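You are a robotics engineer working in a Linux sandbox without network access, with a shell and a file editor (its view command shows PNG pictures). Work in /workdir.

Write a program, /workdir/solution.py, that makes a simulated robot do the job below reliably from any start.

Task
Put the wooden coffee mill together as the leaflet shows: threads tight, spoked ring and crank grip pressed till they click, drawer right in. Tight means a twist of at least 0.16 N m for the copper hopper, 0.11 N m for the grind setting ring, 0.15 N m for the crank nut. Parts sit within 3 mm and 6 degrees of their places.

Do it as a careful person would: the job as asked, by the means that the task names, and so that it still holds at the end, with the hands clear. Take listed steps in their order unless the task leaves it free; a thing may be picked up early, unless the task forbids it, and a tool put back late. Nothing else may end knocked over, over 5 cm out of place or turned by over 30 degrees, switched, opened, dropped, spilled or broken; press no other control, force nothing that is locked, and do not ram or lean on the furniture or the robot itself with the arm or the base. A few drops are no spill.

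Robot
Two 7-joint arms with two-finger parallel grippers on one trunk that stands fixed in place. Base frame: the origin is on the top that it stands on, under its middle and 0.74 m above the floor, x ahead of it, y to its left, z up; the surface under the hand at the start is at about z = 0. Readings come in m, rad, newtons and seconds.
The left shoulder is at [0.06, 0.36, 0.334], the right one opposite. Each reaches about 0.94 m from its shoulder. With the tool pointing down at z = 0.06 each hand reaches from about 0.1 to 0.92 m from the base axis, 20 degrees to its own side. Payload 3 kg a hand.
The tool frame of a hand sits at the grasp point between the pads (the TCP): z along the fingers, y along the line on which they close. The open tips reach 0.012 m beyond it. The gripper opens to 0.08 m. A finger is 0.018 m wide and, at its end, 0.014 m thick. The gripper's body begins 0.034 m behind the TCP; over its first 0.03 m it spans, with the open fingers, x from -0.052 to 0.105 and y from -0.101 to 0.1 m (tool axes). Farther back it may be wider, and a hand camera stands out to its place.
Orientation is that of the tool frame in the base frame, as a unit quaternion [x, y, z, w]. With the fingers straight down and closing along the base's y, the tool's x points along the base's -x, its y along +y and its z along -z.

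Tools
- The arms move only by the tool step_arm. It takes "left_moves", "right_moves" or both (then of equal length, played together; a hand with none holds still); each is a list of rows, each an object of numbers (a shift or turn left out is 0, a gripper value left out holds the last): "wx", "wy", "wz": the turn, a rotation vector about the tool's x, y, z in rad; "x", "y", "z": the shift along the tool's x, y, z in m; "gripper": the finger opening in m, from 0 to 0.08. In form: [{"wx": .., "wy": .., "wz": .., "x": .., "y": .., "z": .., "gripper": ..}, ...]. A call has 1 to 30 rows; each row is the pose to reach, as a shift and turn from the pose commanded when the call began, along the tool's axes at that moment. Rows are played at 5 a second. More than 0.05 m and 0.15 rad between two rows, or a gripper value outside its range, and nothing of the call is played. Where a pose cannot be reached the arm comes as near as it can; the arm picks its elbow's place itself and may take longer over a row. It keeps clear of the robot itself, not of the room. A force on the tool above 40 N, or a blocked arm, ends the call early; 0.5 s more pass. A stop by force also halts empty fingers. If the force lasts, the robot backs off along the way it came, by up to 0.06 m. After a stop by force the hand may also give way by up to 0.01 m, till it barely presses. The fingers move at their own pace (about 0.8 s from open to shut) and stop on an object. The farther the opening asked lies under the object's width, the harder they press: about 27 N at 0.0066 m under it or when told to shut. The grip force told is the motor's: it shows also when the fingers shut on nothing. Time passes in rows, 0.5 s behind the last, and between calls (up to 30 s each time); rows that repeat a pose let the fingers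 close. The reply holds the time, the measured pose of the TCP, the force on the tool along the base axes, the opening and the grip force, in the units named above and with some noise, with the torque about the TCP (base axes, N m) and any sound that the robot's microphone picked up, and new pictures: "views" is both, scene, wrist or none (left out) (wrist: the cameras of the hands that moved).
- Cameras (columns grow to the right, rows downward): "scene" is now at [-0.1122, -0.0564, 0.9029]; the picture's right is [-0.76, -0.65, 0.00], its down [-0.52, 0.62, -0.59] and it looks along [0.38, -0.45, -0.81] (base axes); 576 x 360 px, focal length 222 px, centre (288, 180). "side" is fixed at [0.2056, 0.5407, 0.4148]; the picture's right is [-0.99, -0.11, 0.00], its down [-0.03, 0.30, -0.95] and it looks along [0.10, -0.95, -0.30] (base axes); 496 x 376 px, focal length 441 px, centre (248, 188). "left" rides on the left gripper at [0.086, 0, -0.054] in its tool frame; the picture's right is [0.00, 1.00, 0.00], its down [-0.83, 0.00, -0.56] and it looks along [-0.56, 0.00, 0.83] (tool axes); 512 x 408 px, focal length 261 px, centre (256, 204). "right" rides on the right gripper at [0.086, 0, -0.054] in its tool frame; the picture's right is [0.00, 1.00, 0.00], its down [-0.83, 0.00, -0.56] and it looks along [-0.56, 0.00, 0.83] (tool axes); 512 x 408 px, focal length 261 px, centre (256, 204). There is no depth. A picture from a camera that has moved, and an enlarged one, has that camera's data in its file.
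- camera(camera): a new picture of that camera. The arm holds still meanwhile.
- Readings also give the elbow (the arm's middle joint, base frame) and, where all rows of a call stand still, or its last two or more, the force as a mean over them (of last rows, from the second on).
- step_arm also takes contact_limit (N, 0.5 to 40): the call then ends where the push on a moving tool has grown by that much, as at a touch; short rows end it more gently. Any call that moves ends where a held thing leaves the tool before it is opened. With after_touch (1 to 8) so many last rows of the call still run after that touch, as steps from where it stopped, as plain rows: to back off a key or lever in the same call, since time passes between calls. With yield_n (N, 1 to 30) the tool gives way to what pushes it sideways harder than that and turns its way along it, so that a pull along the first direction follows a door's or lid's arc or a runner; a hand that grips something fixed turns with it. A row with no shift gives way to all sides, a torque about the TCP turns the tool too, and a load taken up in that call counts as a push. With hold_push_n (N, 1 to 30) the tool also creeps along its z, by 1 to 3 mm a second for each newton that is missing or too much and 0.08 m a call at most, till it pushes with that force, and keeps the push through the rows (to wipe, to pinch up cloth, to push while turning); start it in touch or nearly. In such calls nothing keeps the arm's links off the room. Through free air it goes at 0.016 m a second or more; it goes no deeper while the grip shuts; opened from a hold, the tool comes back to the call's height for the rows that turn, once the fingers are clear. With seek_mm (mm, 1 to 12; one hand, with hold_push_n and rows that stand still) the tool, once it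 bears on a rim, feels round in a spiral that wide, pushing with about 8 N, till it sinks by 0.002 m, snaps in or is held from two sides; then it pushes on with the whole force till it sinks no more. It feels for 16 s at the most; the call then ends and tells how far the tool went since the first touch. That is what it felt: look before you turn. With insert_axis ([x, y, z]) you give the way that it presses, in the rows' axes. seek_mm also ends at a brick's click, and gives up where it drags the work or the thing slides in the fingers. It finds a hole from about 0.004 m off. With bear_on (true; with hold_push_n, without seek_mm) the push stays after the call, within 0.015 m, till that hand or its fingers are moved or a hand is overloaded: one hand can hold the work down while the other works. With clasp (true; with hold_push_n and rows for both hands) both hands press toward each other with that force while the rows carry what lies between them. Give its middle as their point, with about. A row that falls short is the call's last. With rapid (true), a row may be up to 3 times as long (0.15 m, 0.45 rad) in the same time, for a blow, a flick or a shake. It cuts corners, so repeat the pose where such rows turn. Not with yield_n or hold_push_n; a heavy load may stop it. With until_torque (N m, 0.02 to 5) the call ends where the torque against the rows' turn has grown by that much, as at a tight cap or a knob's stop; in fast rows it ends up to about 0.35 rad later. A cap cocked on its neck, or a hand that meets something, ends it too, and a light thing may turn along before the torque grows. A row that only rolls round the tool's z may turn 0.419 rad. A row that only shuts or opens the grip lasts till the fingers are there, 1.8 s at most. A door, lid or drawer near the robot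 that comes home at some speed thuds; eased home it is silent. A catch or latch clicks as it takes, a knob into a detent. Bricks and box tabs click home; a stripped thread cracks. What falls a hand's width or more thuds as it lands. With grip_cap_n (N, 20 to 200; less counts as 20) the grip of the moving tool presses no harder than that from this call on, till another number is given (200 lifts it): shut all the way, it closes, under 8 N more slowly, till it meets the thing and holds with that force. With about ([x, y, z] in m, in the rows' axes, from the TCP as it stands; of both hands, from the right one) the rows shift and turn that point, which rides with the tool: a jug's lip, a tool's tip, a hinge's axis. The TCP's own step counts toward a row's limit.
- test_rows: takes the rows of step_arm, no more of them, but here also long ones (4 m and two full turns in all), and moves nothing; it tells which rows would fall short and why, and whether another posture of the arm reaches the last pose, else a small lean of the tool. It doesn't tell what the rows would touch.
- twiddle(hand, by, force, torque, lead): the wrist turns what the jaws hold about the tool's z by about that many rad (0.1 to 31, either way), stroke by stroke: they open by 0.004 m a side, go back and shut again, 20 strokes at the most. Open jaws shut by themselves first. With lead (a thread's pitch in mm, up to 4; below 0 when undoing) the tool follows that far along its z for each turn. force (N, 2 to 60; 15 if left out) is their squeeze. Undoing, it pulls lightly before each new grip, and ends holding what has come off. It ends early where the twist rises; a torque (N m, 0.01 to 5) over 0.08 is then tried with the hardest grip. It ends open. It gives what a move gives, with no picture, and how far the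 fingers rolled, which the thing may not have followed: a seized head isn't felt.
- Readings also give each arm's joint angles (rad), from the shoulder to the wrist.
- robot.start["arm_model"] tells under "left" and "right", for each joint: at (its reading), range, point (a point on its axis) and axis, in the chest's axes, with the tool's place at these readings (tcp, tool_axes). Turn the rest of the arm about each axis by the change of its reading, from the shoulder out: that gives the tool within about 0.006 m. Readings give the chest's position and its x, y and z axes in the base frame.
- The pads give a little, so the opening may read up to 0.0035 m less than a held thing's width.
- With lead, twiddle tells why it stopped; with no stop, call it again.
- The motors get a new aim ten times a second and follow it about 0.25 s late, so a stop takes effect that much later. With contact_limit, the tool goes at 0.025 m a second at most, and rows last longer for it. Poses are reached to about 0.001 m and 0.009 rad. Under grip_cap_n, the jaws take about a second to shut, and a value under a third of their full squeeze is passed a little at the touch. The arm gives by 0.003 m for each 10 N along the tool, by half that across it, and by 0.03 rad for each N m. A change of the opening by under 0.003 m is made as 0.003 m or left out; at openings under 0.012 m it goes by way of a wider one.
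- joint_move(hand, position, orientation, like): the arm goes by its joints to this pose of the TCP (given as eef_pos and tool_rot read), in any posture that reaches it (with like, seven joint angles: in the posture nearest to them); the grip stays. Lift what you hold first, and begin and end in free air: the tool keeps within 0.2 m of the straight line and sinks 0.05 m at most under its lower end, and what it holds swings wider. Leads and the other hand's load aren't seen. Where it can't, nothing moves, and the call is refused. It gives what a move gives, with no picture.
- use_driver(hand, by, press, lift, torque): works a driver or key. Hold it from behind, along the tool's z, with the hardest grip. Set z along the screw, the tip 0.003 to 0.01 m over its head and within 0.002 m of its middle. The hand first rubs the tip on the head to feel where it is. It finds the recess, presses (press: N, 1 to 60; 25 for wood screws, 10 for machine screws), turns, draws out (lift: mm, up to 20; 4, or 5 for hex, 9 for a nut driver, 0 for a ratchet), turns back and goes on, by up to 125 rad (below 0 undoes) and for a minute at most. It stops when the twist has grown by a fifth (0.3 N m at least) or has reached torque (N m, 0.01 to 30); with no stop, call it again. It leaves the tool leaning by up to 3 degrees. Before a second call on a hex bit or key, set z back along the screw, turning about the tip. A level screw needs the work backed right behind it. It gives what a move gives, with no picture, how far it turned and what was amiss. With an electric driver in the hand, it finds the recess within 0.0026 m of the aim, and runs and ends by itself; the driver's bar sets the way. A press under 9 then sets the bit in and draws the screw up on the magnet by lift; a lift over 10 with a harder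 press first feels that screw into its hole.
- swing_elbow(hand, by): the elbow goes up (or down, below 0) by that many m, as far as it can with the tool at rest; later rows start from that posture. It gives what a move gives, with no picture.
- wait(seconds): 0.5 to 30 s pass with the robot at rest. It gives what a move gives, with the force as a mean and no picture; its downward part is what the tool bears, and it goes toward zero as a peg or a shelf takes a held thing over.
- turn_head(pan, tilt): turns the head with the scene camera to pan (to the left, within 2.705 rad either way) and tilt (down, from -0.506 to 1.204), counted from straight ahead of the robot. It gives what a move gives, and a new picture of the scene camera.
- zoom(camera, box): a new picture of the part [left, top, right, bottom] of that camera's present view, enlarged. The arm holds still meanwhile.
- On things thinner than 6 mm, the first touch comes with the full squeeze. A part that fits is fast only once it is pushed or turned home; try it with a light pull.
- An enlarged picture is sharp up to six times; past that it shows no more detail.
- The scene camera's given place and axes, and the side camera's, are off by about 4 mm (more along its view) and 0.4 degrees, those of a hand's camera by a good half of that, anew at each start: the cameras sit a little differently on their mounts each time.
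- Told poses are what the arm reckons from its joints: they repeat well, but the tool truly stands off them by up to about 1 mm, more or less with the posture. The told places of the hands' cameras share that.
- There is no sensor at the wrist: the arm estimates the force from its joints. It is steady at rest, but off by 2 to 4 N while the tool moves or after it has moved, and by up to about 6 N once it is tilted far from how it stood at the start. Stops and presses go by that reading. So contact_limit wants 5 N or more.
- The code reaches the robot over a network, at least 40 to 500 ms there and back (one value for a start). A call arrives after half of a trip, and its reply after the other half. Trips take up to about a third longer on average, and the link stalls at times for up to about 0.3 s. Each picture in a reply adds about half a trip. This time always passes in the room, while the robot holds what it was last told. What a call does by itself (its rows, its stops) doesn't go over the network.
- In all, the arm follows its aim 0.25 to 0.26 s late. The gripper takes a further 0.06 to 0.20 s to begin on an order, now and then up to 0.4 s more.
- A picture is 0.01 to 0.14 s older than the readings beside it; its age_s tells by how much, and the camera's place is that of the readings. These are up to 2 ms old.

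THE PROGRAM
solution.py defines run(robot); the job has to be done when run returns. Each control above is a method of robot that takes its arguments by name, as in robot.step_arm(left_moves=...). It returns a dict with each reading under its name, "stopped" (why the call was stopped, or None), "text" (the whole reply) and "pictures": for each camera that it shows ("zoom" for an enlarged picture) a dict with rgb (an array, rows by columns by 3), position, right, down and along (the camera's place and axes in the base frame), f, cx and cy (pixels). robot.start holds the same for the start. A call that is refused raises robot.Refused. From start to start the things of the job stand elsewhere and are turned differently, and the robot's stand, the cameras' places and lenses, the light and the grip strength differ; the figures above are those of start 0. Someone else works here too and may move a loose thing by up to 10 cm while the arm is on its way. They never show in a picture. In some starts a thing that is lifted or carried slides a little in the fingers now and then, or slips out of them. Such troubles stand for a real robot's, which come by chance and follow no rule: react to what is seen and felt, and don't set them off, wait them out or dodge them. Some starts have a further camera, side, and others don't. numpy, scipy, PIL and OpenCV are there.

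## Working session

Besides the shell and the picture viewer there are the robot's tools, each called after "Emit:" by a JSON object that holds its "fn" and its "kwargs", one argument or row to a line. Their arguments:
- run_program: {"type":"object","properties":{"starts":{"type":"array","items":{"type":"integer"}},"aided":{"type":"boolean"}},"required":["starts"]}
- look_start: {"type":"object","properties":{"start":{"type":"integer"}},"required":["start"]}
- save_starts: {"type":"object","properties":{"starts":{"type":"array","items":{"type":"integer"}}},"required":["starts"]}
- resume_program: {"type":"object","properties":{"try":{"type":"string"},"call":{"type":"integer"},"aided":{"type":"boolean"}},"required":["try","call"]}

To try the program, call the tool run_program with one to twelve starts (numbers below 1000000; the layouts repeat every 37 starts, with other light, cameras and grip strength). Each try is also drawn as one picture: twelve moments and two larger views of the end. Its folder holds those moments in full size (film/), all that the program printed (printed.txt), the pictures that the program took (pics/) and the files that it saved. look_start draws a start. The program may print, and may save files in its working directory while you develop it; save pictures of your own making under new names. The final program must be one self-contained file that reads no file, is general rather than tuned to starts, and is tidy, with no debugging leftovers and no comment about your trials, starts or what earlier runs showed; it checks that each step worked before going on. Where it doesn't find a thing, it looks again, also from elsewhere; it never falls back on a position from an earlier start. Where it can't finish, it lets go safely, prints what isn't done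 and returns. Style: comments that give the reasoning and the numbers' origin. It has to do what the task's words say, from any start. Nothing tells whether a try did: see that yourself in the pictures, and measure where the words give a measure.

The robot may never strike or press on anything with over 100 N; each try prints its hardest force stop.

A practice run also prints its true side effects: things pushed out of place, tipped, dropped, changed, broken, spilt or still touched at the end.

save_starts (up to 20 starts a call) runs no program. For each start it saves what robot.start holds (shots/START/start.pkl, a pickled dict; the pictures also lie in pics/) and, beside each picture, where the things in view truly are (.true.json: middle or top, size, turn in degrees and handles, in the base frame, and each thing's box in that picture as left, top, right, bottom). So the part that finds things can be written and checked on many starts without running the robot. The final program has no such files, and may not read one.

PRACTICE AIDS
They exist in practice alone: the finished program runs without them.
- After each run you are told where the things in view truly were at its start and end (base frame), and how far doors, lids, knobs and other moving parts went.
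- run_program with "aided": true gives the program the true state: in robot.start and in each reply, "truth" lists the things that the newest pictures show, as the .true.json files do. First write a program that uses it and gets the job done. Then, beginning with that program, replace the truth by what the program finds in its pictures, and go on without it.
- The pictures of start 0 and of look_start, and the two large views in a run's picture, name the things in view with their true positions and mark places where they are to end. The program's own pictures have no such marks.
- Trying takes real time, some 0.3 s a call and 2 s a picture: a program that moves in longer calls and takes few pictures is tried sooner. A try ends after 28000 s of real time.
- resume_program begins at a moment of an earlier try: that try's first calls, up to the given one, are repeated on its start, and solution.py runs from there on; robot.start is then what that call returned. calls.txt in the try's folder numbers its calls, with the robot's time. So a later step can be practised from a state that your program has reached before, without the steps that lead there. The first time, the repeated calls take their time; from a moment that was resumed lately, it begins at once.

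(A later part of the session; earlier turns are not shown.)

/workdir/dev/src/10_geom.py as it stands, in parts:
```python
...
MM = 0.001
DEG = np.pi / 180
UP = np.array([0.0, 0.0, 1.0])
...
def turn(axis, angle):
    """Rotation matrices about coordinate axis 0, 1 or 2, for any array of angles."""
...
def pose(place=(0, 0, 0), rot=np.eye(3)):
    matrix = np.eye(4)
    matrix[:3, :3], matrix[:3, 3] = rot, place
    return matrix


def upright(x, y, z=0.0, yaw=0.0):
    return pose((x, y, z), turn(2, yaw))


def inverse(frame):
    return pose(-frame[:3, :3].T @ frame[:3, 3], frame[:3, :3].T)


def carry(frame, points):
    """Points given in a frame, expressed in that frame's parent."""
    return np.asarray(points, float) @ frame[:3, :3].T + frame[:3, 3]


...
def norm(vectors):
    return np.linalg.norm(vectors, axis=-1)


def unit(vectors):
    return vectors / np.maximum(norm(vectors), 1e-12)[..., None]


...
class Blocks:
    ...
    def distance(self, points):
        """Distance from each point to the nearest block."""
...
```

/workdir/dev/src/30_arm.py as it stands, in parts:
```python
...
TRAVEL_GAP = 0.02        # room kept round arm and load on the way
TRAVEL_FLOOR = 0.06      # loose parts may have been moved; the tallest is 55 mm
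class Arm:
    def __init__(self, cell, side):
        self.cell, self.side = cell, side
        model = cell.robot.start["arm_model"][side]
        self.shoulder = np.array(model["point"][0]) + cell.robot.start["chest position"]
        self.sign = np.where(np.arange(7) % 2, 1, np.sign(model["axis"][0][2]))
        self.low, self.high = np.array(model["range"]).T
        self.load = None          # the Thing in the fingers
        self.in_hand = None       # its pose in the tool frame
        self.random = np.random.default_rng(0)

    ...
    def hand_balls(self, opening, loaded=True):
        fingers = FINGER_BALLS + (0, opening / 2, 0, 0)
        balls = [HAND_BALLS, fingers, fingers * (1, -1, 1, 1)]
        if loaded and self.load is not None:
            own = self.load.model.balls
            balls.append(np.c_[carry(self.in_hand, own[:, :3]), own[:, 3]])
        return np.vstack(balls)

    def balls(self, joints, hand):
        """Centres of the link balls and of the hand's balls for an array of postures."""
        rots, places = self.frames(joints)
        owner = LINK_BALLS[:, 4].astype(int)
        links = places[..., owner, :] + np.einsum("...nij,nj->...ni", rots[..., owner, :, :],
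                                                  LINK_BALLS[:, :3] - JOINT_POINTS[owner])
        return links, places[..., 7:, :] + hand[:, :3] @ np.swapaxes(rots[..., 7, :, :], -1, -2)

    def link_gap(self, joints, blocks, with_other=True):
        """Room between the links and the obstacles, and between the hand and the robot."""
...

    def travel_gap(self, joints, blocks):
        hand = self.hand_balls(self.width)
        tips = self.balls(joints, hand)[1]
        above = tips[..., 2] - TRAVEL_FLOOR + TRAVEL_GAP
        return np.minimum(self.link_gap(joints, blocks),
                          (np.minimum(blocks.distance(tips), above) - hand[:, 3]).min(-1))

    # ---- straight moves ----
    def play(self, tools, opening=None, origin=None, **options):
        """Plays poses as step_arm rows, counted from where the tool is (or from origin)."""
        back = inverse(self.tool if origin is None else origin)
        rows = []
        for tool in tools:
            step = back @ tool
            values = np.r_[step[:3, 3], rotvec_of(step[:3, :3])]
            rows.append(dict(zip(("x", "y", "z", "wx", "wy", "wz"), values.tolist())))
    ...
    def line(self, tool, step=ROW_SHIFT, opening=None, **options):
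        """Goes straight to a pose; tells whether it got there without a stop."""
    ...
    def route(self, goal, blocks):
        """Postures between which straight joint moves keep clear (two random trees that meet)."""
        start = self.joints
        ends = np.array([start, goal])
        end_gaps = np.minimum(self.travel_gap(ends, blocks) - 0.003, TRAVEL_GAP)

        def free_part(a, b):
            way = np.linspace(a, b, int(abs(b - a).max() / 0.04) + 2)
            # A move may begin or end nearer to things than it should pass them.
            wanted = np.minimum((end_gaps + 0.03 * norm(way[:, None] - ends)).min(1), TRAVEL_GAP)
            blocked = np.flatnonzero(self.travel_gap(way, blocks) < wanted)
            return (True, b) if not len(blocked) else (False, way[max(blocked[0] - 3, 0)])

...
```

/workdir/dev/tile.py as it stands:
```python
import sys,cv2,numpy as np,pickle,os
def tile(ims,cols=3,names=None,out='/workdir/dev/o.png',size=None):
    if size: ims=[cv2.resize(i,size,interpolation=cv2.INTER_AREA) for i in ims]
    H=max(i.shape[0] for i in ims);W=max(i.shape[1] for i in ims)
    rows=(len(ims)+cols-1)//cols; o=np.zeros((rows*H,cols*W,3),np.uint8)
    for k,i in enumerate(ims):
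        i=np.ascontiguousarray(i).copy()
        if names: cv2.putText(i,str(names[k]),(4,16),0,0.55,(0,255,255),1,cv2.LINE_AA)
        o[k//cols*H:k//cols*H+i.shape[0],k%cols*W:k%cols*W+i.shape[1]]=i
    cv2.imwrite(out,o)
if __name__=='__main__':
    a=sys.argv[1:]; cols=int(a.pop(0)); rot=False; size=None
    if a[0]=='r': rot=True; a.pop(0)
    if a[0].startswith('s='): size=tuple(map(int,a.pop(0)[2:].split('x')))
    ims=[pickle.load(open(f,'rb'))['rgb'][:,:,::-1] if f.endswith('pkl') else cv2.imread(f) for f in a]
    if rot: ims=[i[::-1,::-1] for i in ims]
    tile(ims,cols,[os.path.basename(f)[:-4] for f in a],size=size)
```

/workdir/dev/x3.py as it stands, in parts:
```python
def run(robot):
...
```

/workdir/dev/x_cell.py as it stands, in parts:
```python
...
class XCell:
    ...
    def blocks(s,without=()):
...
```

```bash
cd /workdir; python3 - <<'E'
s=open('dev/src/30_arm.py').read()
a=s.index("    def travel_gap(self");b=s.index("    # ---- straight moves")
s=s[:a]+'''    def travel_gaps(self, joints, blocks):
        """Room round the links, round the hand, and above the height of loose parts."""
        hand = self.hand_balls(self.width)
        tips = self.balls(joints, hand)[1]
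        return np.stack([self.link_gap(joints, blocks), (blocks.distance(tips) - hand[:, 3]).min(-1),
                         (tips[..., 2] - hand[:, 3]).min(-1) - TRAVEL_FLOOR + TRAVEL_GAP], -1)

'''+s[b:]
s=s.replace("end_gaps = np.minimum(self.travel_gap(ends, blocks) - 0.003, TRAVEL_GAP)","end_gaps = self.travel_gaps(ends, blocks) - 0.002")
s=s.replace("""            wanted = np.minimum((end_gaps + 0.03 * norm(way[:, None] - ends)).min(1), TRAVEL_GAP)
            blocked = np.flatnonzero(self.travel_gap(way, blocks) < wanted)
""","""            wanted = (end_gaps + 0.03 * norm(way[:, None] - ends)[..., None]).min(1)
            short = self.travel_gaps(way, blocks) < np.minimum(wanted, TRAVEL_GAP)
            blocked = np.flatnonzero(short.any(1))
""")
open('dev/src/30_arm.py','w').write(s)
E
cat > dev/src/15_solids.py <<'E'

# --------------------------------------------------------------------------------------
# Shapes. A part is a few turned solids and bricks; from them come the edges that a camera
# should see and what they hide.
# --------------------------------------------------------------------------------------
class Lathe:
    """A turned solid, from its half section: (radius, height) in mm, anticlockwise."""
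    AROUND = np.linspace(0, 2 * np.pi, 40, endpoint=False)

    def __init__(self, section, frame=np.eye(4), colour=None):
        self.frame, self.colour = frame, colour
        self.start = np.array(section, float) * MM
        self.run = np.roll(self.start, -1, 0) - self.start
        self.normal = unit(self.run[:, ::-1] * (1, -1))
        before = np.roll(self.normal, 1, 0)
        # A bend of under 35 degrees stands for a smooth curve and draws no line.
        self.sharp = ((before * self.normal).sum(1) < np.cos(35 * DEG)) & (self.start[:, 0] > 0)
        self.outward = unit(before + self.normal)

    @staticmethod
    def spun(section, angles):
        """Section points (n, 2) turned to angles (n, m) or (m,)."""
        radius, height = section[:, :1], section[:, 1:]
        return np.stack(np.broadcast_arrays(radius * np.cos(angles), radius * np.sin(angles), height), -1)

    def edges(self, eye):
        """Points on rims and outlines, the edge's direction there, and the way out of the solid."""
        rims = self.spun(self.start[self.sharp], self.AROUND)
        parts = [(rims, np.cross(UP, rims), self.spun(self.outward[self.sharp], self.AROUND))]
        # An outline runs where the line of sight grazes the surface.
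        counts = np.where(abs(self.normal[:, 0]) > 0.05, np.clip(norm(self.run) / 0.002, 1, 16), 0)
        side = np.repeat(np.arange(len(counts)), counts.astype(int))
        share = np.concatenate([(np.arange(n) + 0.5) / max(n, 1) for n in counts.astype(int)])
        on, normal = self.start[side] + share[:, None] * self.run[side], self.normal[side]
        cosine = (on[:, 0] - normal[:, 1] * (eye[2] - on[:, 1]) / normal[:, 0]) / np.hypot(*eye[:2])
        real = (abs(cosine) < 1) & (on[:, 0] > 0)
        angles = np.arctan2(eye[1], eye[0]) + np.arccos(cosine[real])[:, None] * (1, -1)
        points, normals = self.spun(on[real], angles), self.spun(normal[real], angles)
        parts.append((points, np.cross(normals, points - eye), normals))
        return [np.vstack([part[k].reshape(-1, 3) for part in parts]) for k in range(3)]

    def hits(self, eye, rays):
        """For each ray, the share of its length at which it first meets the solid."""
        a, b = self.normal.T
        offset = (self.normal * self.start).sum(1) - b * eye[2]
        flat, rise = rays[:, :2], rays[:, 2:]
        square = a ** 2 * (flat ** 2).sum(1)[:, None] - (b * rise) ** 2
        linear = a ** 2 * (flat @ eye[:2])[:, None] + offset * b * rise
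        root = np.sqrt(np.maximum(linear ** 2 - square * (a ** 2 * (eye[:2] @ eye[:2]) - offset ** 2), 0))
        share = (-linear + np.array([root, -root])) / np.where(square == 0, 1e-20, square)
        radius = np.hypot(eye[0] + share * rays[:, :1], eye[1] + share * rays[:, 1:2]) - self.start[:, 0]
        height = eye[2] + share * rise - self.start[:, 1]
        along = (radius * self.run[:, 0] + height * self.run[:, 1]) / (self.run ** 2).sum(1)
        real = (abs(radius * a + height * b) < 1e-6) & (along >= 0) & (along <= 1) & (share > 0)
        return np.where(real, share, np.inf).min((0, 2))

    def skin(self):
        """Points all over the surface."""
        return self.spun(self.start + self.run / 2, self.AROUND[::2]).reshape(-1, 3)


class Brick:
    """A box that spans these x, y and z ranges (mm)."""

    def __init__(self, x, y, z, colour=None):
        span = np.array([x, y, z], float) * MM
        self.frame, self.colour = pose(span.mean(1)), colour
        self.half = np.diff(span)[:, 0] / 2

    def edges(self, eye):
        points, directions, outward = [], [], []
        for axis, signs in itertools.product(range(3), itertools.product((-1, 1), repeat=2)):
            count = int(np.clip(self.half[axis] / 0.001, 2, 22))
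            corner = np.tile(np.insert(np.array(signs, float), axis, 0), (count, 1))
            outward.append(unit(corner))
            corner[:, axis] = (2 * np.arange(count) + 1) / count - 1
            points.append(corner * self.half)
            directions.append(np.tile(np.eye(3)[axis], (count, 1)))
        return np.vstack(points), np.vstack(directions), np.vstack(outward)

    def hits(self, eye, rays):
        shares = (np.array([-self.half, self.half])[:, None] - eye) / np.where(rays == 0, 1e-20, rays)
        enter, leave = shares.min(0).max(1), shares.max(0).min(1)
        return np.where((enter < leave) & (leave > 0), np.maximum(enter, 0), np.inf)

    def skin(self):
        grid = np.array(list(itertools.product((-1, -0.6, -0.2, 0.2, 0.6, 1), repeat=3)))
        return grid[(abs(grid) == 1).sum(1) == 1] * self.half


def hidden(eye, points, solids):
    """Which points lie behind one of the (solid, pose of its part) pairs."""
    behind = np.zeros(len(points), bool)
    for solid, frame in solids:
        into = inverse(frame @ solid.frame)
        behind |= solid.hits(carry(into, eye), (points - eye) @ into[:3, :3].T) < 0.999
    return behind

E
cat > dev/src/40_vision.py <<'E'

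# --------------------------------------------------------------------------------------
# Seeing. There is no depth, so a part is placed by laying its shape's edges on the edges
# in the picture.
# --------------------------------------------------------------------------------------
class Picture:
    def __init__(self, shot, camera, screens=(), tool=None):
        self.rgb = shot["rgb"]
        self.focal, self.centre = shot["f"], np.array([shot["cx"], shot["cy"]])
        self.camera = camera        # pose: x right, y down, z along the view
        self.screens = list(screens)    # (solid, pose) pairs known to stand in the view
        self.tool = tool
        self.size = np.array(self.rgb.shape[1::-1])
        # In logarithms an edge is as strong in shade as in light; the 30 tames dark grain.
        self.tone = np.log(self.rgb.astype(np.float32) + 30)
        self.blurs, self.slopes = {}, {}

    @property
    def eye(self):
        return self.camera[:3, 3]

    def project(self, points):
        local = (points - self.eye) @ self.camera[:3, :3]
        return self.centre + self.focal * local[..., :2] / np.maximum(local[..., 2:], 1e-3)

    def motion(self, points, shifts):
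        """How the points' pixels move when the points move by small shifts."""
        return (self.project(points + shifts * 1e-5) - self.project(points)) * 1e5

    def shows(self, pixels, border=2):
        return ((pixels > border) & (pixels < self.size - border)).all(-1)

    def pixel_size(self, point):
        return (point - self.eye) @ self.camera[:3, 2] / self.focal

    def blurred(self, sigma):
        sigma = max(0.75, round(sigma * 2) / 2)
        if sigma not in self.blurs:
            self.blurs[sigma] = cv2.GaussianBlur(self.tone, (0, 0), sigma)
        return self.blurs[sigma]

    def slope(self, sigma):
        """Per pixel, the edge strength (0 to 1) times the cosine and sine of twice its direction."""
        sigma = max(0.75, round(sigma * 2) / 2)
        if sigma not in self.slopes:
            gx, gy = (cv2.Sobel(self.blurred(sigma), -1, k, 1 - k) * (sigma + 0.7) / 8 for k in (1, 0))
            pair = np.stack([(gx * gx - gy * gy).sum(2), 2 * (gx * gy).sum(2)], -1)
            power = norm(pair)[..., None]
            self.slopes[sigma] = pair / (power + FAINT_EDGE ** 2)
        return self.slopes[sigma]

    def outline(self, model, frame, screens=()):
        """The visible edge points of a part (in its own frame) and their normals in the picture."""
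        found = []
        for solid in model.solids:
            points, directions, outward = solid.edges(carry(inverse(frame @ solid.frame), self.eye))
            rot = solid.frame[:3, :3].T
            found.append((carry(solid.frame, points), directions @ rot, outward @ rot))
        own, directions, outward = (np.vstack(arrays) for arrays in zip(*found))
        points = carry(frame, own)
        keep = self.shows(self.project(points)) & (points[:, 2] > -0.002)
        solids = [(solid, frame) for solid in model.solids] + list(screens) + self.screens
        keep[keep] = ~hidden(self.eye, carry(frame, own + 0.0003 * outward)[keep], solids)
        along = unit(self.motion(points[keep], unit(directions[keep]) @ frame[:3, :3].T))
        return own[keep], along[:, ::-1] * (1, -1)

    def nearest_edges(self, pixels, normals, reach):
        """Along each normal: how far off the best edge lies (px), and its strength (0 to 1)."""
        sigma = reach / 5
        steps = np.linspace(-reach, reach, 21)
        where = (pixels[:, None] + steps[:, None] * normals[:, None] - 0.5).astype(np.float32)
        strip = cv2.remap(self.blurred(sigma), where[..., 0], where[..., 1], cv2.INTER_CUBIC,
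                          borderMode=cv2.BORDER_REPLICATE)
        slope = norm(np.gradient(strip, steps, axis=1)) * (max(sigma, 0.75) + 0.7)
        left, middle, right = slope[:, :-2], slope[:, 1:-1], slope[:, 2:]
        appeal = np.where((middle >= left) & (middle > right), np.sqrt(middle), 0)
        best = (appeal * np.exp(-1.5 * (steps[1:-1] / reach) ** 2)).argmax(1)
        rows = np.arange(len(best))
        left, middle, right, appeal = (a[rows, best] for a in (left, middle, right, appeal))
        vertex = np.clip((right - left) / (2 * (2 * middle - left - right) + 1e-9), -1, 1)
        strength = (appeal > 0) * middle ** 2 / (middle ** 2 + FAINT_EDGE ** 2)
        return steps[best + 1] + vertex * (steps[1] - steps[0]), strength

    def agreement(self, pixels, normals, sigma):
        """How well edges of the right direction run through these pixels (0 to 1 each)."""
        index = np.clip(pixels, 0, self.size - 1).astype(int)
        pair = self.slope(sigma)[index[..., 1], index[..., 0]]
        return np.maximum(pair[..., 0] * (normals[..., 0] ** 2 - normals[..., 1] ** 2)
                          + pair[..., 1] * 2 * normals[..., 0] * normals[..., 1], 0)


FAINT_EDGE = 0.05       # an edge of this slope counts half: well above wood grain and noise

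E
cat > dev/meas.py <<'E'
import pickle,glob,sys
sys.path.insert(0,'/workdir/dev')
from tile import tile
for f in('10_geom','15_solids','40_vision'): exec(open(f'/workdir/dev/src/{f}.py').read())
import types
np.set_printoptions(precision=3,suppress=True,linewidth=170)
def campose(p):
    R=np.c_[p['right'],p['down'],p['along']];u,_,v=np.linalg.svd(R);return pose(p['position'],u@v)
def load(f,fix=np.zeros(6)):
    p=pickle.load(open(f,'rb'));P=Picture(p,campose(p)@pose(fix[:3],Rotation.from_rotvec(fix[3:]).as_matrix()),tool=p['tool']);P.told=campose(p);P.truth=p.get('truth');P.name=f.split('/')[-1];return P
def draw(P,model,frame,scale=1):
    own,n=P.outline(model,frame);uv=P.project(carry(frame,own));im=cv2.resize(P.rgb[:,:,::-1],None,fx=scale,fy=scale,interpolation=cv2.INTER_CUBIC)
    for u in uv: cv2.circle(im,(int((u[0]*scale-.5)*16),int((u[1]*scale-.5)*16)),14,(255,255,0),-1,cv2.LINE_AA,4)
    return im
def solve(build,par,pics,free,sig={},reaches=(3,2,1.2,.8,.5,.4),minpx=2.5):
    """par has x,y (mm), yaw(deg), cam0..5 (mm, mrad)"""
    def st(par):
        fix=np.array([par.get(f'c{i}',0) for i in range(6)])*1e-3
        for P in pics: P.camera=P.told@pose(fix[:3],Rotation.from_rotvec(fix[3:]).as_matrix())
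        return types.SimpleNamespace(solids=build(par)),upright(par['x']*MM,par['y']*MM,par.get('z',0)*MM,par.get('yaw',0)*DEG)@pose((0,0,0),turn(0,par.get('tilt',0)*DEG))
    def allpts(model,frame,P):
        o=[]
        for s in model.solids:
            p,d,w=s.edges(carry(inverse(frame@s.frame),P.eye));o.append(carry(s.frame,p))
        return np.vstack(o)
    from scipy.spatial import cKDTree
    p0=dict(par)
    for reach in reaches:
      for it in range(2):
        model,frame=st(par);C=[]
        for P in pics:
            own,n=P.outline(model,frame);uv=P.project(carry(frame,own));px=P.pixel_size(carry(frame,own).mean(0));r=max(minpx,reach*MM/px)
            off,w=P.nearest_edges(uv,n,r);C.append((own,n,uv,off,w/(1+(off/(r*.4))**2)**2,px))
        J=[]
        for k in free:
            q=dict(par);q[k]=q.get(k,0)+.01;m2,f2=st(q);col=[]
            for P,(own,n,uv,off,w,px) in zip(pics,C):
                A=allpts(m2,f2,P);d,i=cKDTree(A).query(own)
                col.append(np.where(d<1e-4,((P.project(carry(f2,A[i]))-uv)*n).sum(1)/.01*px/MM,0))
            J.append(np.concatenate(col))
        J=np.array(J).T;r=np.concatenate([c[3]*c[5]/MM for c in C]);w=np.concatenate([c[4]/max(c[5]/MM,.12)**2 for c in C])/4
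        pri=np.array([1/sig.get(k,3)**2 for k in free]);H=J.T@(J*w[:,None])+np.diag(pri)
        d=np.linalg.solve(H,J.T@(w*r)-pri*np.array([par.get(k,0)-p0.get(k,0) for k in free]))
        for k,v in zip(free,d): par[k]=par.get(k,0)+v
    sd=np.sqrt(np.diag(np.linalg.inv(H)))
    print(' '.join(f'{k}={par[k]:.2f}'+('?' if s>.1 else '') for k,s in zip(free,sd)),'| rms %.3f'%np.sqrt((w*r*r).sum()/w.sum()))
    return st(par)
E
cat > dev/t.py <<'E'
exec(open('dev/meas.py').read())
pics=[load(f) for f in sorted(glob.glob('runs/008*/mill_?.pkl')+glob.glob('runs/008*/millz_?.pkl'))]
def build(p):
    b,t=p['b'],p['t']
    return [Brick((-b,b),(-b,b),(0,p['bz'])),Brick((-t,t),(-t,t),(p['t0'],p['t1'])),
      Lathe([(p['ri'],p['t1']),(p['ro'],p['t1']),(p['ro'],p['rz']-p['ch']),(p['ro']-p['ch'],p['rz']),(p['ri']+p['ci'],p['rz']),(p['ri'],p['rz']-p['ci'])]),
      Brick((-t,-p['o']),(-t,t),(p['bz'],p['t0'])),Brick((p['o'],t),(-t,t),(p['bz'],p['t0'])),Brick((-p['o'],p['o']),(-t,t),(p['oz'],p['t0']))]+\
      [Lathe([(0,p['t1']),(p['rr'],p['t1']),(p['rr']*.6,p['t1']+1.6),(0,p['t1']+2)],pose((a*p['rv']*MM,c*p['rv']*MM,0))) for a in(-1,1) for c in(-1,1)]
par=dict(x=400,y=-125,yaw=-90,b=65,bz=8,t=53,t0=66,t1=70,ri=21.5,ro=25.5,rz=80,ch=.8,ci=.8,o=38,oz=52,rv=43,rr=2.6)
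m,f=solve(build,par,pics,['x','y','yaw','c0','c1','c2','c3','c4','c5','t','rv','ro','ri'],reaches=(5,4,3,2))
m,f=solve(build,par,pics,[k for k in par if k not in('b',)],reaches=(2,1.5,1,.7,.5,.4))
tile([draw(pics[i],m,f,1.2) for i in(1,4,7,8,13,16)],3)
E
python3 dev/t.py
```

```text
x=399.75 y=-125.73 yaw=-90.77 c0=-1.31 c1=1.30 c2=-1.35? c3=5.57? c4=12.06? c5=12.65? t=52.79 rv=43.77 ro=24.00 ri=22.76 | rms 0.434
x=399.75 y=-125.78 yaw=-90.75 bz=8.74? t=52.42 t0=66.46? t1=70.47 ri=22.79 ro=23.71 rz=80.13 ch=0.18 ci=0.84 o=37.58 oz=52.53? rv=43.49 rr=2.58 c0=-1.95? c1=1.70 c2=-0.72? c3=6.81? c4=15.88? c5=10.97? | rms 0.156
```

View /workdir/dev/o.png

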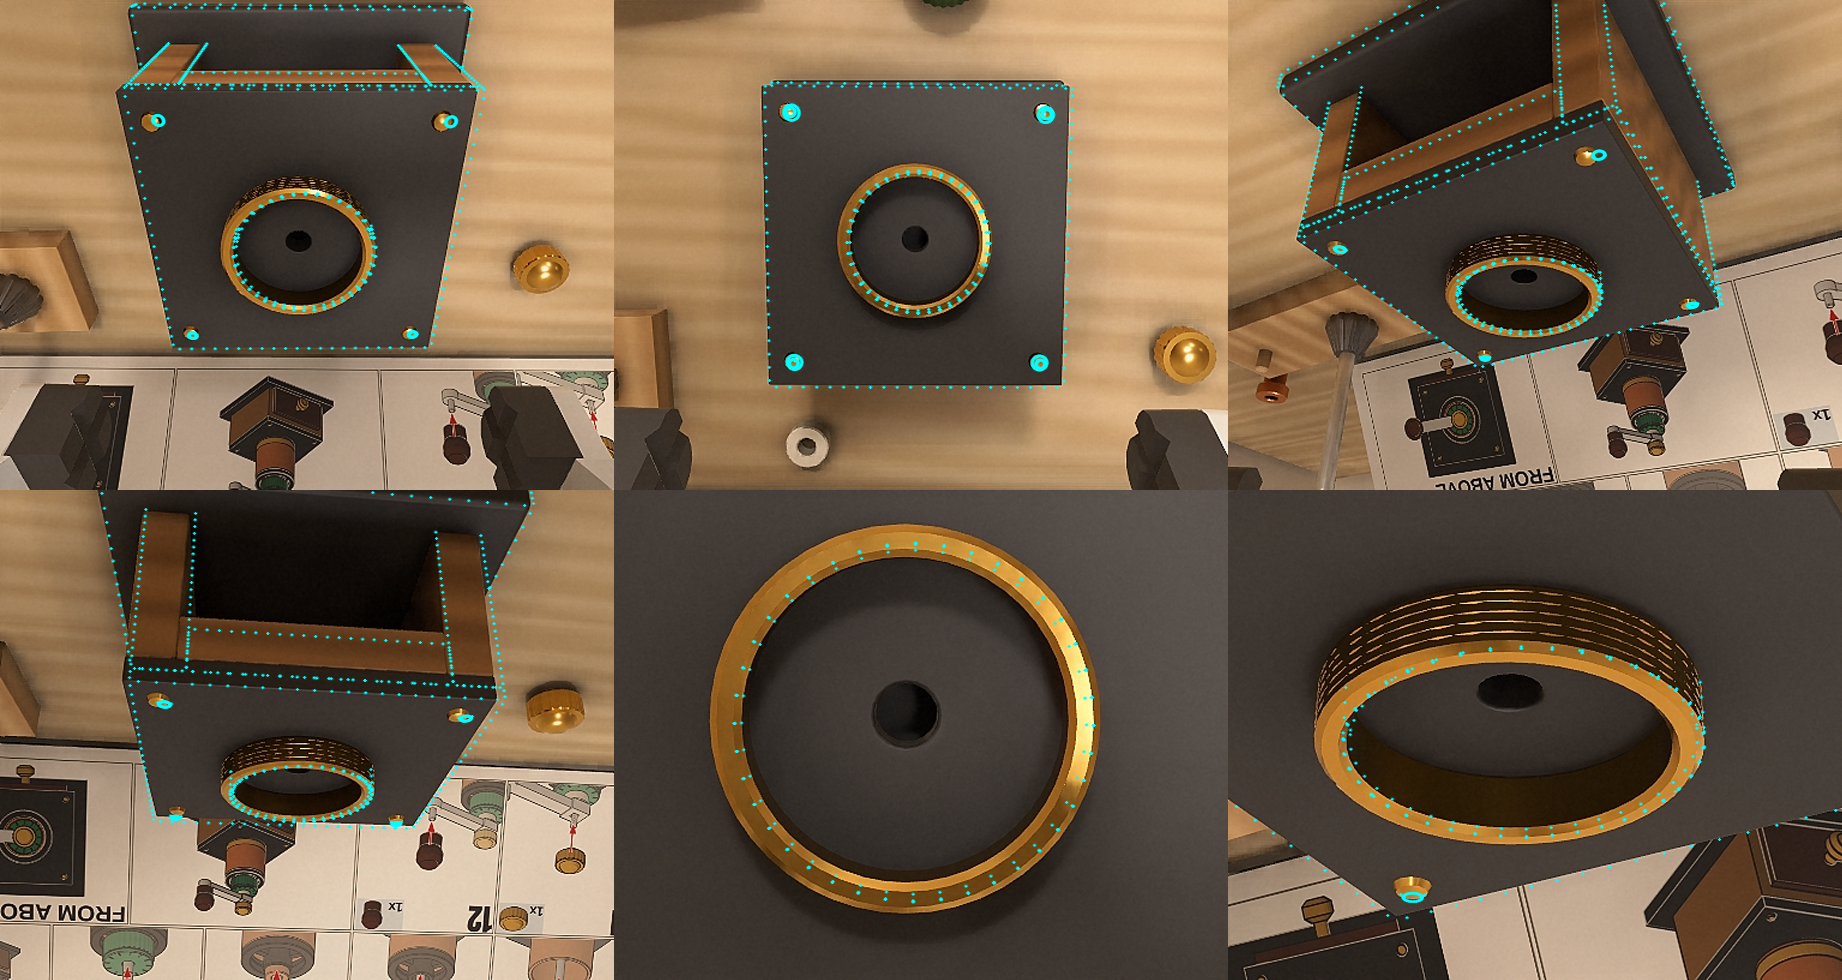

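```bash
cd /workdir; ls; ls dev dev/src runs; wc -l dev/src/* dev/*.py
```

```text
dev
pics
runs
shots
solution.py
start0
stats.py
stats.txt
stats2.py
dev:
kin0.py
lay0.png
lay1.png
layouts.py
leaf.png
meas.py
mont.py
o.png
ortho.py
src
t.py
tile.py
truth.py
x1.py
x2.py
x3.py
x_cell.py
x_kin.py
x_lib.py

dev/src:
10_geom.py
15_solids.py
30_arm.py
40_vision.py

runs:
002_start1
004_start1
005_start0
006_start0
007_start19
008_start19
  127 dev/src/10_geom.py
   98 dev/src/15_solids.py
  331 dev/src/30_arm.py
   93 dev/src/40_vision.py
   22 dev/kin0.py
   24 dev/layouts.py
   47 dev/meas.py
    9 dev/mont.py
   18 dev/ortho.py
   12 dev/t.py
   17 dev/tile.py
   10 dev/truth.py
   18 dev/x1.py
   35 dev/x2.py
   20 dev/x3.py
   68 dev/x_cell.py
   37 dev/x_kin.py
   66 dev/x_lib.py
 1052 total
```

```bash
cd /workdir; cat dev/src/10_geom.py dev/src/15_solids.py
```

```text
import itertools
import time

import cv2
import numpy as np
from scipy import ndimage
from scipy.spatial.transform import Rotation

# --------------------------------------------------------------------------------------
# Geometry. A pose is a 4 x 4 matrix; lengths are in metres, angles in radians.
# --------------------------------------------------------------------------------------
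MM = 0.001
DEG = np.pi / 180
UP = np.array([0.0, 0.0, 1.0])


class Trouble(Exception):
    """A step did not work out; the message says what was seen or felt."""


def turn(axis, angle):
    """Rotation matrices about coordinate axis 0, 1 or 2, for any array of angles."""
    angle = np.asarray(angle, float)
    i, j = (axis + 1) % 3, (axis + 2) % 3
    rot = np.zeros(angle.shape + (3, 3))
    rot[..., axis, axis] = 1
    rot[..., i, i] = rot[..., j, j] = np.cos(angle)
    rot[..., j, i] = np.sin(angle)
    rot[..., i, j] = -np.sin(angle)
    return rot


def pose(place=(0, 0, 0), rot=np.eye(3)):
    matrix = np.eye(4)
    matrix[:3, :3], matrix[:3, 3] = rot, place
    return matrix


def upright(x, y, z=0.0, yaw=0.0):
    return pose((x, y, z), turn(2, yaw))


def inverse(frame):
    return pose(-frame[:3, :3].T @ frame[:3, 3], frame[:3, :3].T)


def carry(frame, points):
    """Points given in a frame, expressed in that frame's parent."""
    return np.asarray(points, float) @ frame[:3, :3].T + frame[:3, 3]


def shifted(frame, by):
    return pose(frame[:3, 3] + by, frame[:3, :3])


def swung(frame, centre, rotvec):
    """The frame after a turn about a point."""
    rot = Rotation.from_rotvec(rotvec).as_matrix()
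    return pose(centre + rot @ (frame[:3, 3] - centre), rot @ frame[:3, :3])


def rotvec_of(rot):
    return Rotation.from_matrix(rot).as_rotvec()


def wrap(angle, period=2 * np.pi):
    return (angle + period / 2) % period - period / 2


def yaw_of(frame):
    return np.arctan2(frame[1, 0], frame[0, 0])


def tilt_of(frame):
    return np.arccos(np.clip(frame[2, 2], -1, 1))


def norm(vectors):
    return np.linalg.norm(vectors, axis=-1)


def unit(vectors):
    return vectors / np.maximum(norm(vectors), 1e-12)[..., None]


def hand_rot(yaw, pitch=0.0):
    """Fingers down with the camera on the robot's side at yaw 0; pitch lifts the camera."""
    return turn(2, yaw) @ turn(1, pitch) @ np.diag([-1.0, 1.0, -1.0])


def between(start, end, step, step_angle):
    """Evenly spaced poses on the straight way from start (left out) to end."""
    shift = end[:3, 3] - start[:3, 3]
    spin = rotvec_of(end[:3, :3] @ start[:3, :3].T)
    count = max(1, int(np.ceil(max(norm(shift) / step, norm(spin) / step_angle) - 1e-6)))
    return [shifted(swung(start, start[:3, 3], spin * k / count), shift * k / count)
            for k in range(1, count + 1)]


class Blocks:
    """Obstacles: boxes whose upright edges may be rounded, which covers cylinders too."""

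    def __init__(self, blocks):
        """blocks: (pose of the middle, half sizes, rounding radius) each."""
        self.into = np.array([inverse(frame)[:3] for frame, _, _ in blocks])
        self.half = np.array([half for _, half, _ in blocks], float)
        self.round = np.array([radius for _, _, radius in blocks], float)

    def distance(self, points):
        """Distance from each point to the nearest block."""
        points = np.asarray(points)
        local = points.reshape(-1, 3) @ self.into[:, :, :3].reshape(-1, 3).T
        out = abs(local.reshape(-1, len(self.half), 3) + self.into[:, :, 3]) - self.half
        side = np.hypot(np.maximum(out[..., 0], 0), np.maximum(out[..., 1], 0)) - self.round
        gap = np.hypot(np.maximum(side, 0), np.maximum(out[..., 2], 0))
        return gap.min(1).reshape(points.shape[:-1])


def box_block(frame, x, y, z):
    """The block that spans these ranges in a frame."""
    span = np.array([x, y, z], float)
    return frame @ pose(span.mean(1)), np.diff(span)[:, 0] / 2, 0.0


def round_block(frame, radius, z):
    return frame @ pose((0, 0, np.mean(z))), (0, 0, (z[1] - z[0]) / 2), radius


# --------------------------------------------------------------------------------------
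# Shapes. A part is a few turned solids and bricks; from them come the edges that a camera
# should see and what they hide.
# --------------------------------------------------------------------------------------
class Lathe:
    """A turned solid, from its half section: (radius, height) in mm, anticlockwise."""
    AROUND = np.linspace(0, 2 * np.pi, 40, endpoint=False)

    def __init__(self, section, frame=np.eye(4), colour=None):
        self.frame, self.colour = frame, colour
        self.start = np.array(section, float) * MM
        self.run = np.roll(self.start, -1, 0) - self.start
        self.normal = unit(self.run[:, ::-1] * (1, -1))
        before = np.roll(self.normal, 1, 0)
        # A bend of under 35 degrees stands for a smooth curve and draws no line.
        self.sharp = ((before * self.normal).sum(1) < np.cos(35 * DEG)) & (self.start[:, 0] > 0)
        self.outward = unit(before + self.normal)

    @staticmethod
    def spun(section, angles):
        """Section points (n, 2) turned to angles (n, m) or (m,)."""
        radius, height = section[:, :1], section[:, 1:]
        return np.stack(np.broadcast_arrays(radius * np.cos(angles), radius * np.sin(angles), height), -1)

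    def edges(self, eye):
        """Points on rims and outlines, the edge's direction there, and the way out of the solid."""
        rims = self.spun(self.start[self.sharp], self.AROUND)
        parts = [(rims, np.cross(UP, rims), self.spun(self.outward[self.sharp], self.AROUND))]
        # An outline runs where the line of sight grazes the surface.
        counts = np.where(abs(self.normal[:, 0]) > 0.05, np.clip(norm(self.run) / 0.002, 1, 16), 0)
        side = np.repeat(np.arange(len(counts)), counts.astype(int))
        share = np.concatenate([(np.arange(n) + 0.5) / max(n, 1) for n in counts.astype(int)])
        on, normal = self.start[side] + share[:, None] * self.run[side], self.normal[side]
        cosine = (on[:, 0] - normal[:, 1] * (eye[2] - on[:, 1]) / normal[:, 0]) / np.hypot(*eye[:2])
        real = (abs(cosine) < 1) & (on[:, 0] > 0)
        angles = np.arctan2(eye[1], eye[0]) + np.arccos(cosine[real])[:, None] * (1, -1)
        points, normals = self.spun(on[real], angles), self.spun(normal[real], angles)
        parts.append((points, np.cross(normals, points - eye), normals))
        return [np.vstack([part[k].reshape(-1, 3) for part in parts]) for k in range(3)]

    def hits(self, eye, rays):
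        """For each ray, the share of its length at which it first meets the solid."""
        a, b = self.normal.T
        offset = (self.normal * self.start).sum(1) - b * eye[2]
        flat, rise = rays[:, :2], rays[:, 2:]
        square = a ** 2 * (flat ** 2).sum(1)[:, None] - (b * rise) ** 2
        linear = a ** 2 * (flat @ eye[:2])[:, None] + offset * b * rise
        root = np.sqrt(np.maximum(linear ** 2 - square * (a ** 2 * (eye[:2] @ eye[:2]) - offset ** 2), 0))
        share = (-linear + np.array([root, -root])) / np.where(square == 0, 1e-20, square)
        radius = np.hypot(eye[0] + share * rays[:, :1], eye[1] + share * rays[:, 1:2]) - self.start[:, 0]
        height = eye[2] + share * rise - self.start[:, 1]
        along = (radius * self.run[:, 0] + height * self.run[:, 1]) / (self.run ** 2).sum(1)
        real = (abs(radius * a + height * b) < 1e-6) & (along >= 0) & (along <= 1) & (share > 0)
        return np.where(real, share, np.inf).min((0, 2))

    def skin(self):
        """Points all over the surface."""
        return self.spun(self.start + self.run / 2, self.AROUND[::2]).reshape(-1, 3)


class Brick:
    """A box that spans these x, y and z ranges (mm)."""

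    def __init__(self, x, y, z, colour=None):
        span = np.array([x, y, z], float) * MM
        self.frame, self.colour = pose(span.mean(1)), colour
        self.half = np.diff(span)[:, 0] / 2

    def edges(self, eye):
        points, directions, outward = [], [], []
        for axis, signs in itertools.product(range(3), itertools.product((-1, 1), repeat=2)):
            count = int(np.clip(self.half[axis] / 0.001, 2, 22))
            corner = np.tile(np.insert(np.array(signs, float), axis, 0), (count, 1))
            outward.append(unit(corner))
            corner[:, axis] = (2 * np.arange(count) + 1) / count - 1
            points.append(corner * self.half)
            directions.append(np.tile(np.eye(3)[axis], (count, 1)))
        return np.vstack(points), np.vstack(directions), np.vstack(outward)

    def hits(self, eye, rays):
        shares = (np.array([-self.half, self.half])[:, None] - eye) / np.where(rays == 0, 1e-20, rays)
        enter, leave = shares.min(0).max(1), shares.max(0).min(1)
        return np.where((enter < leave) & (leave > 0), np.maximum(enter, 0), np.inf)

    def skin(self):
        grid = np.array(list(itertools.product((-1, -0.6, -0.2, 0.2, 0.6, 1), repeat=3)))
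        return grid[(abs(grid) == 1).sum(1) == 1] * self.half


def hidden(eye, points, solids):
    """Which points lie behind one of the (solid, pose of its part) pairs."""
    behind = np.zeros(len(points), bool)
    for solid, frame in solids:
        into = inverse(frame @ solid.frame)
        behind |= solid.hits(carry(into, eye), (points - eye) @ into[:3, :3].T) < 0.999
    return behind
```

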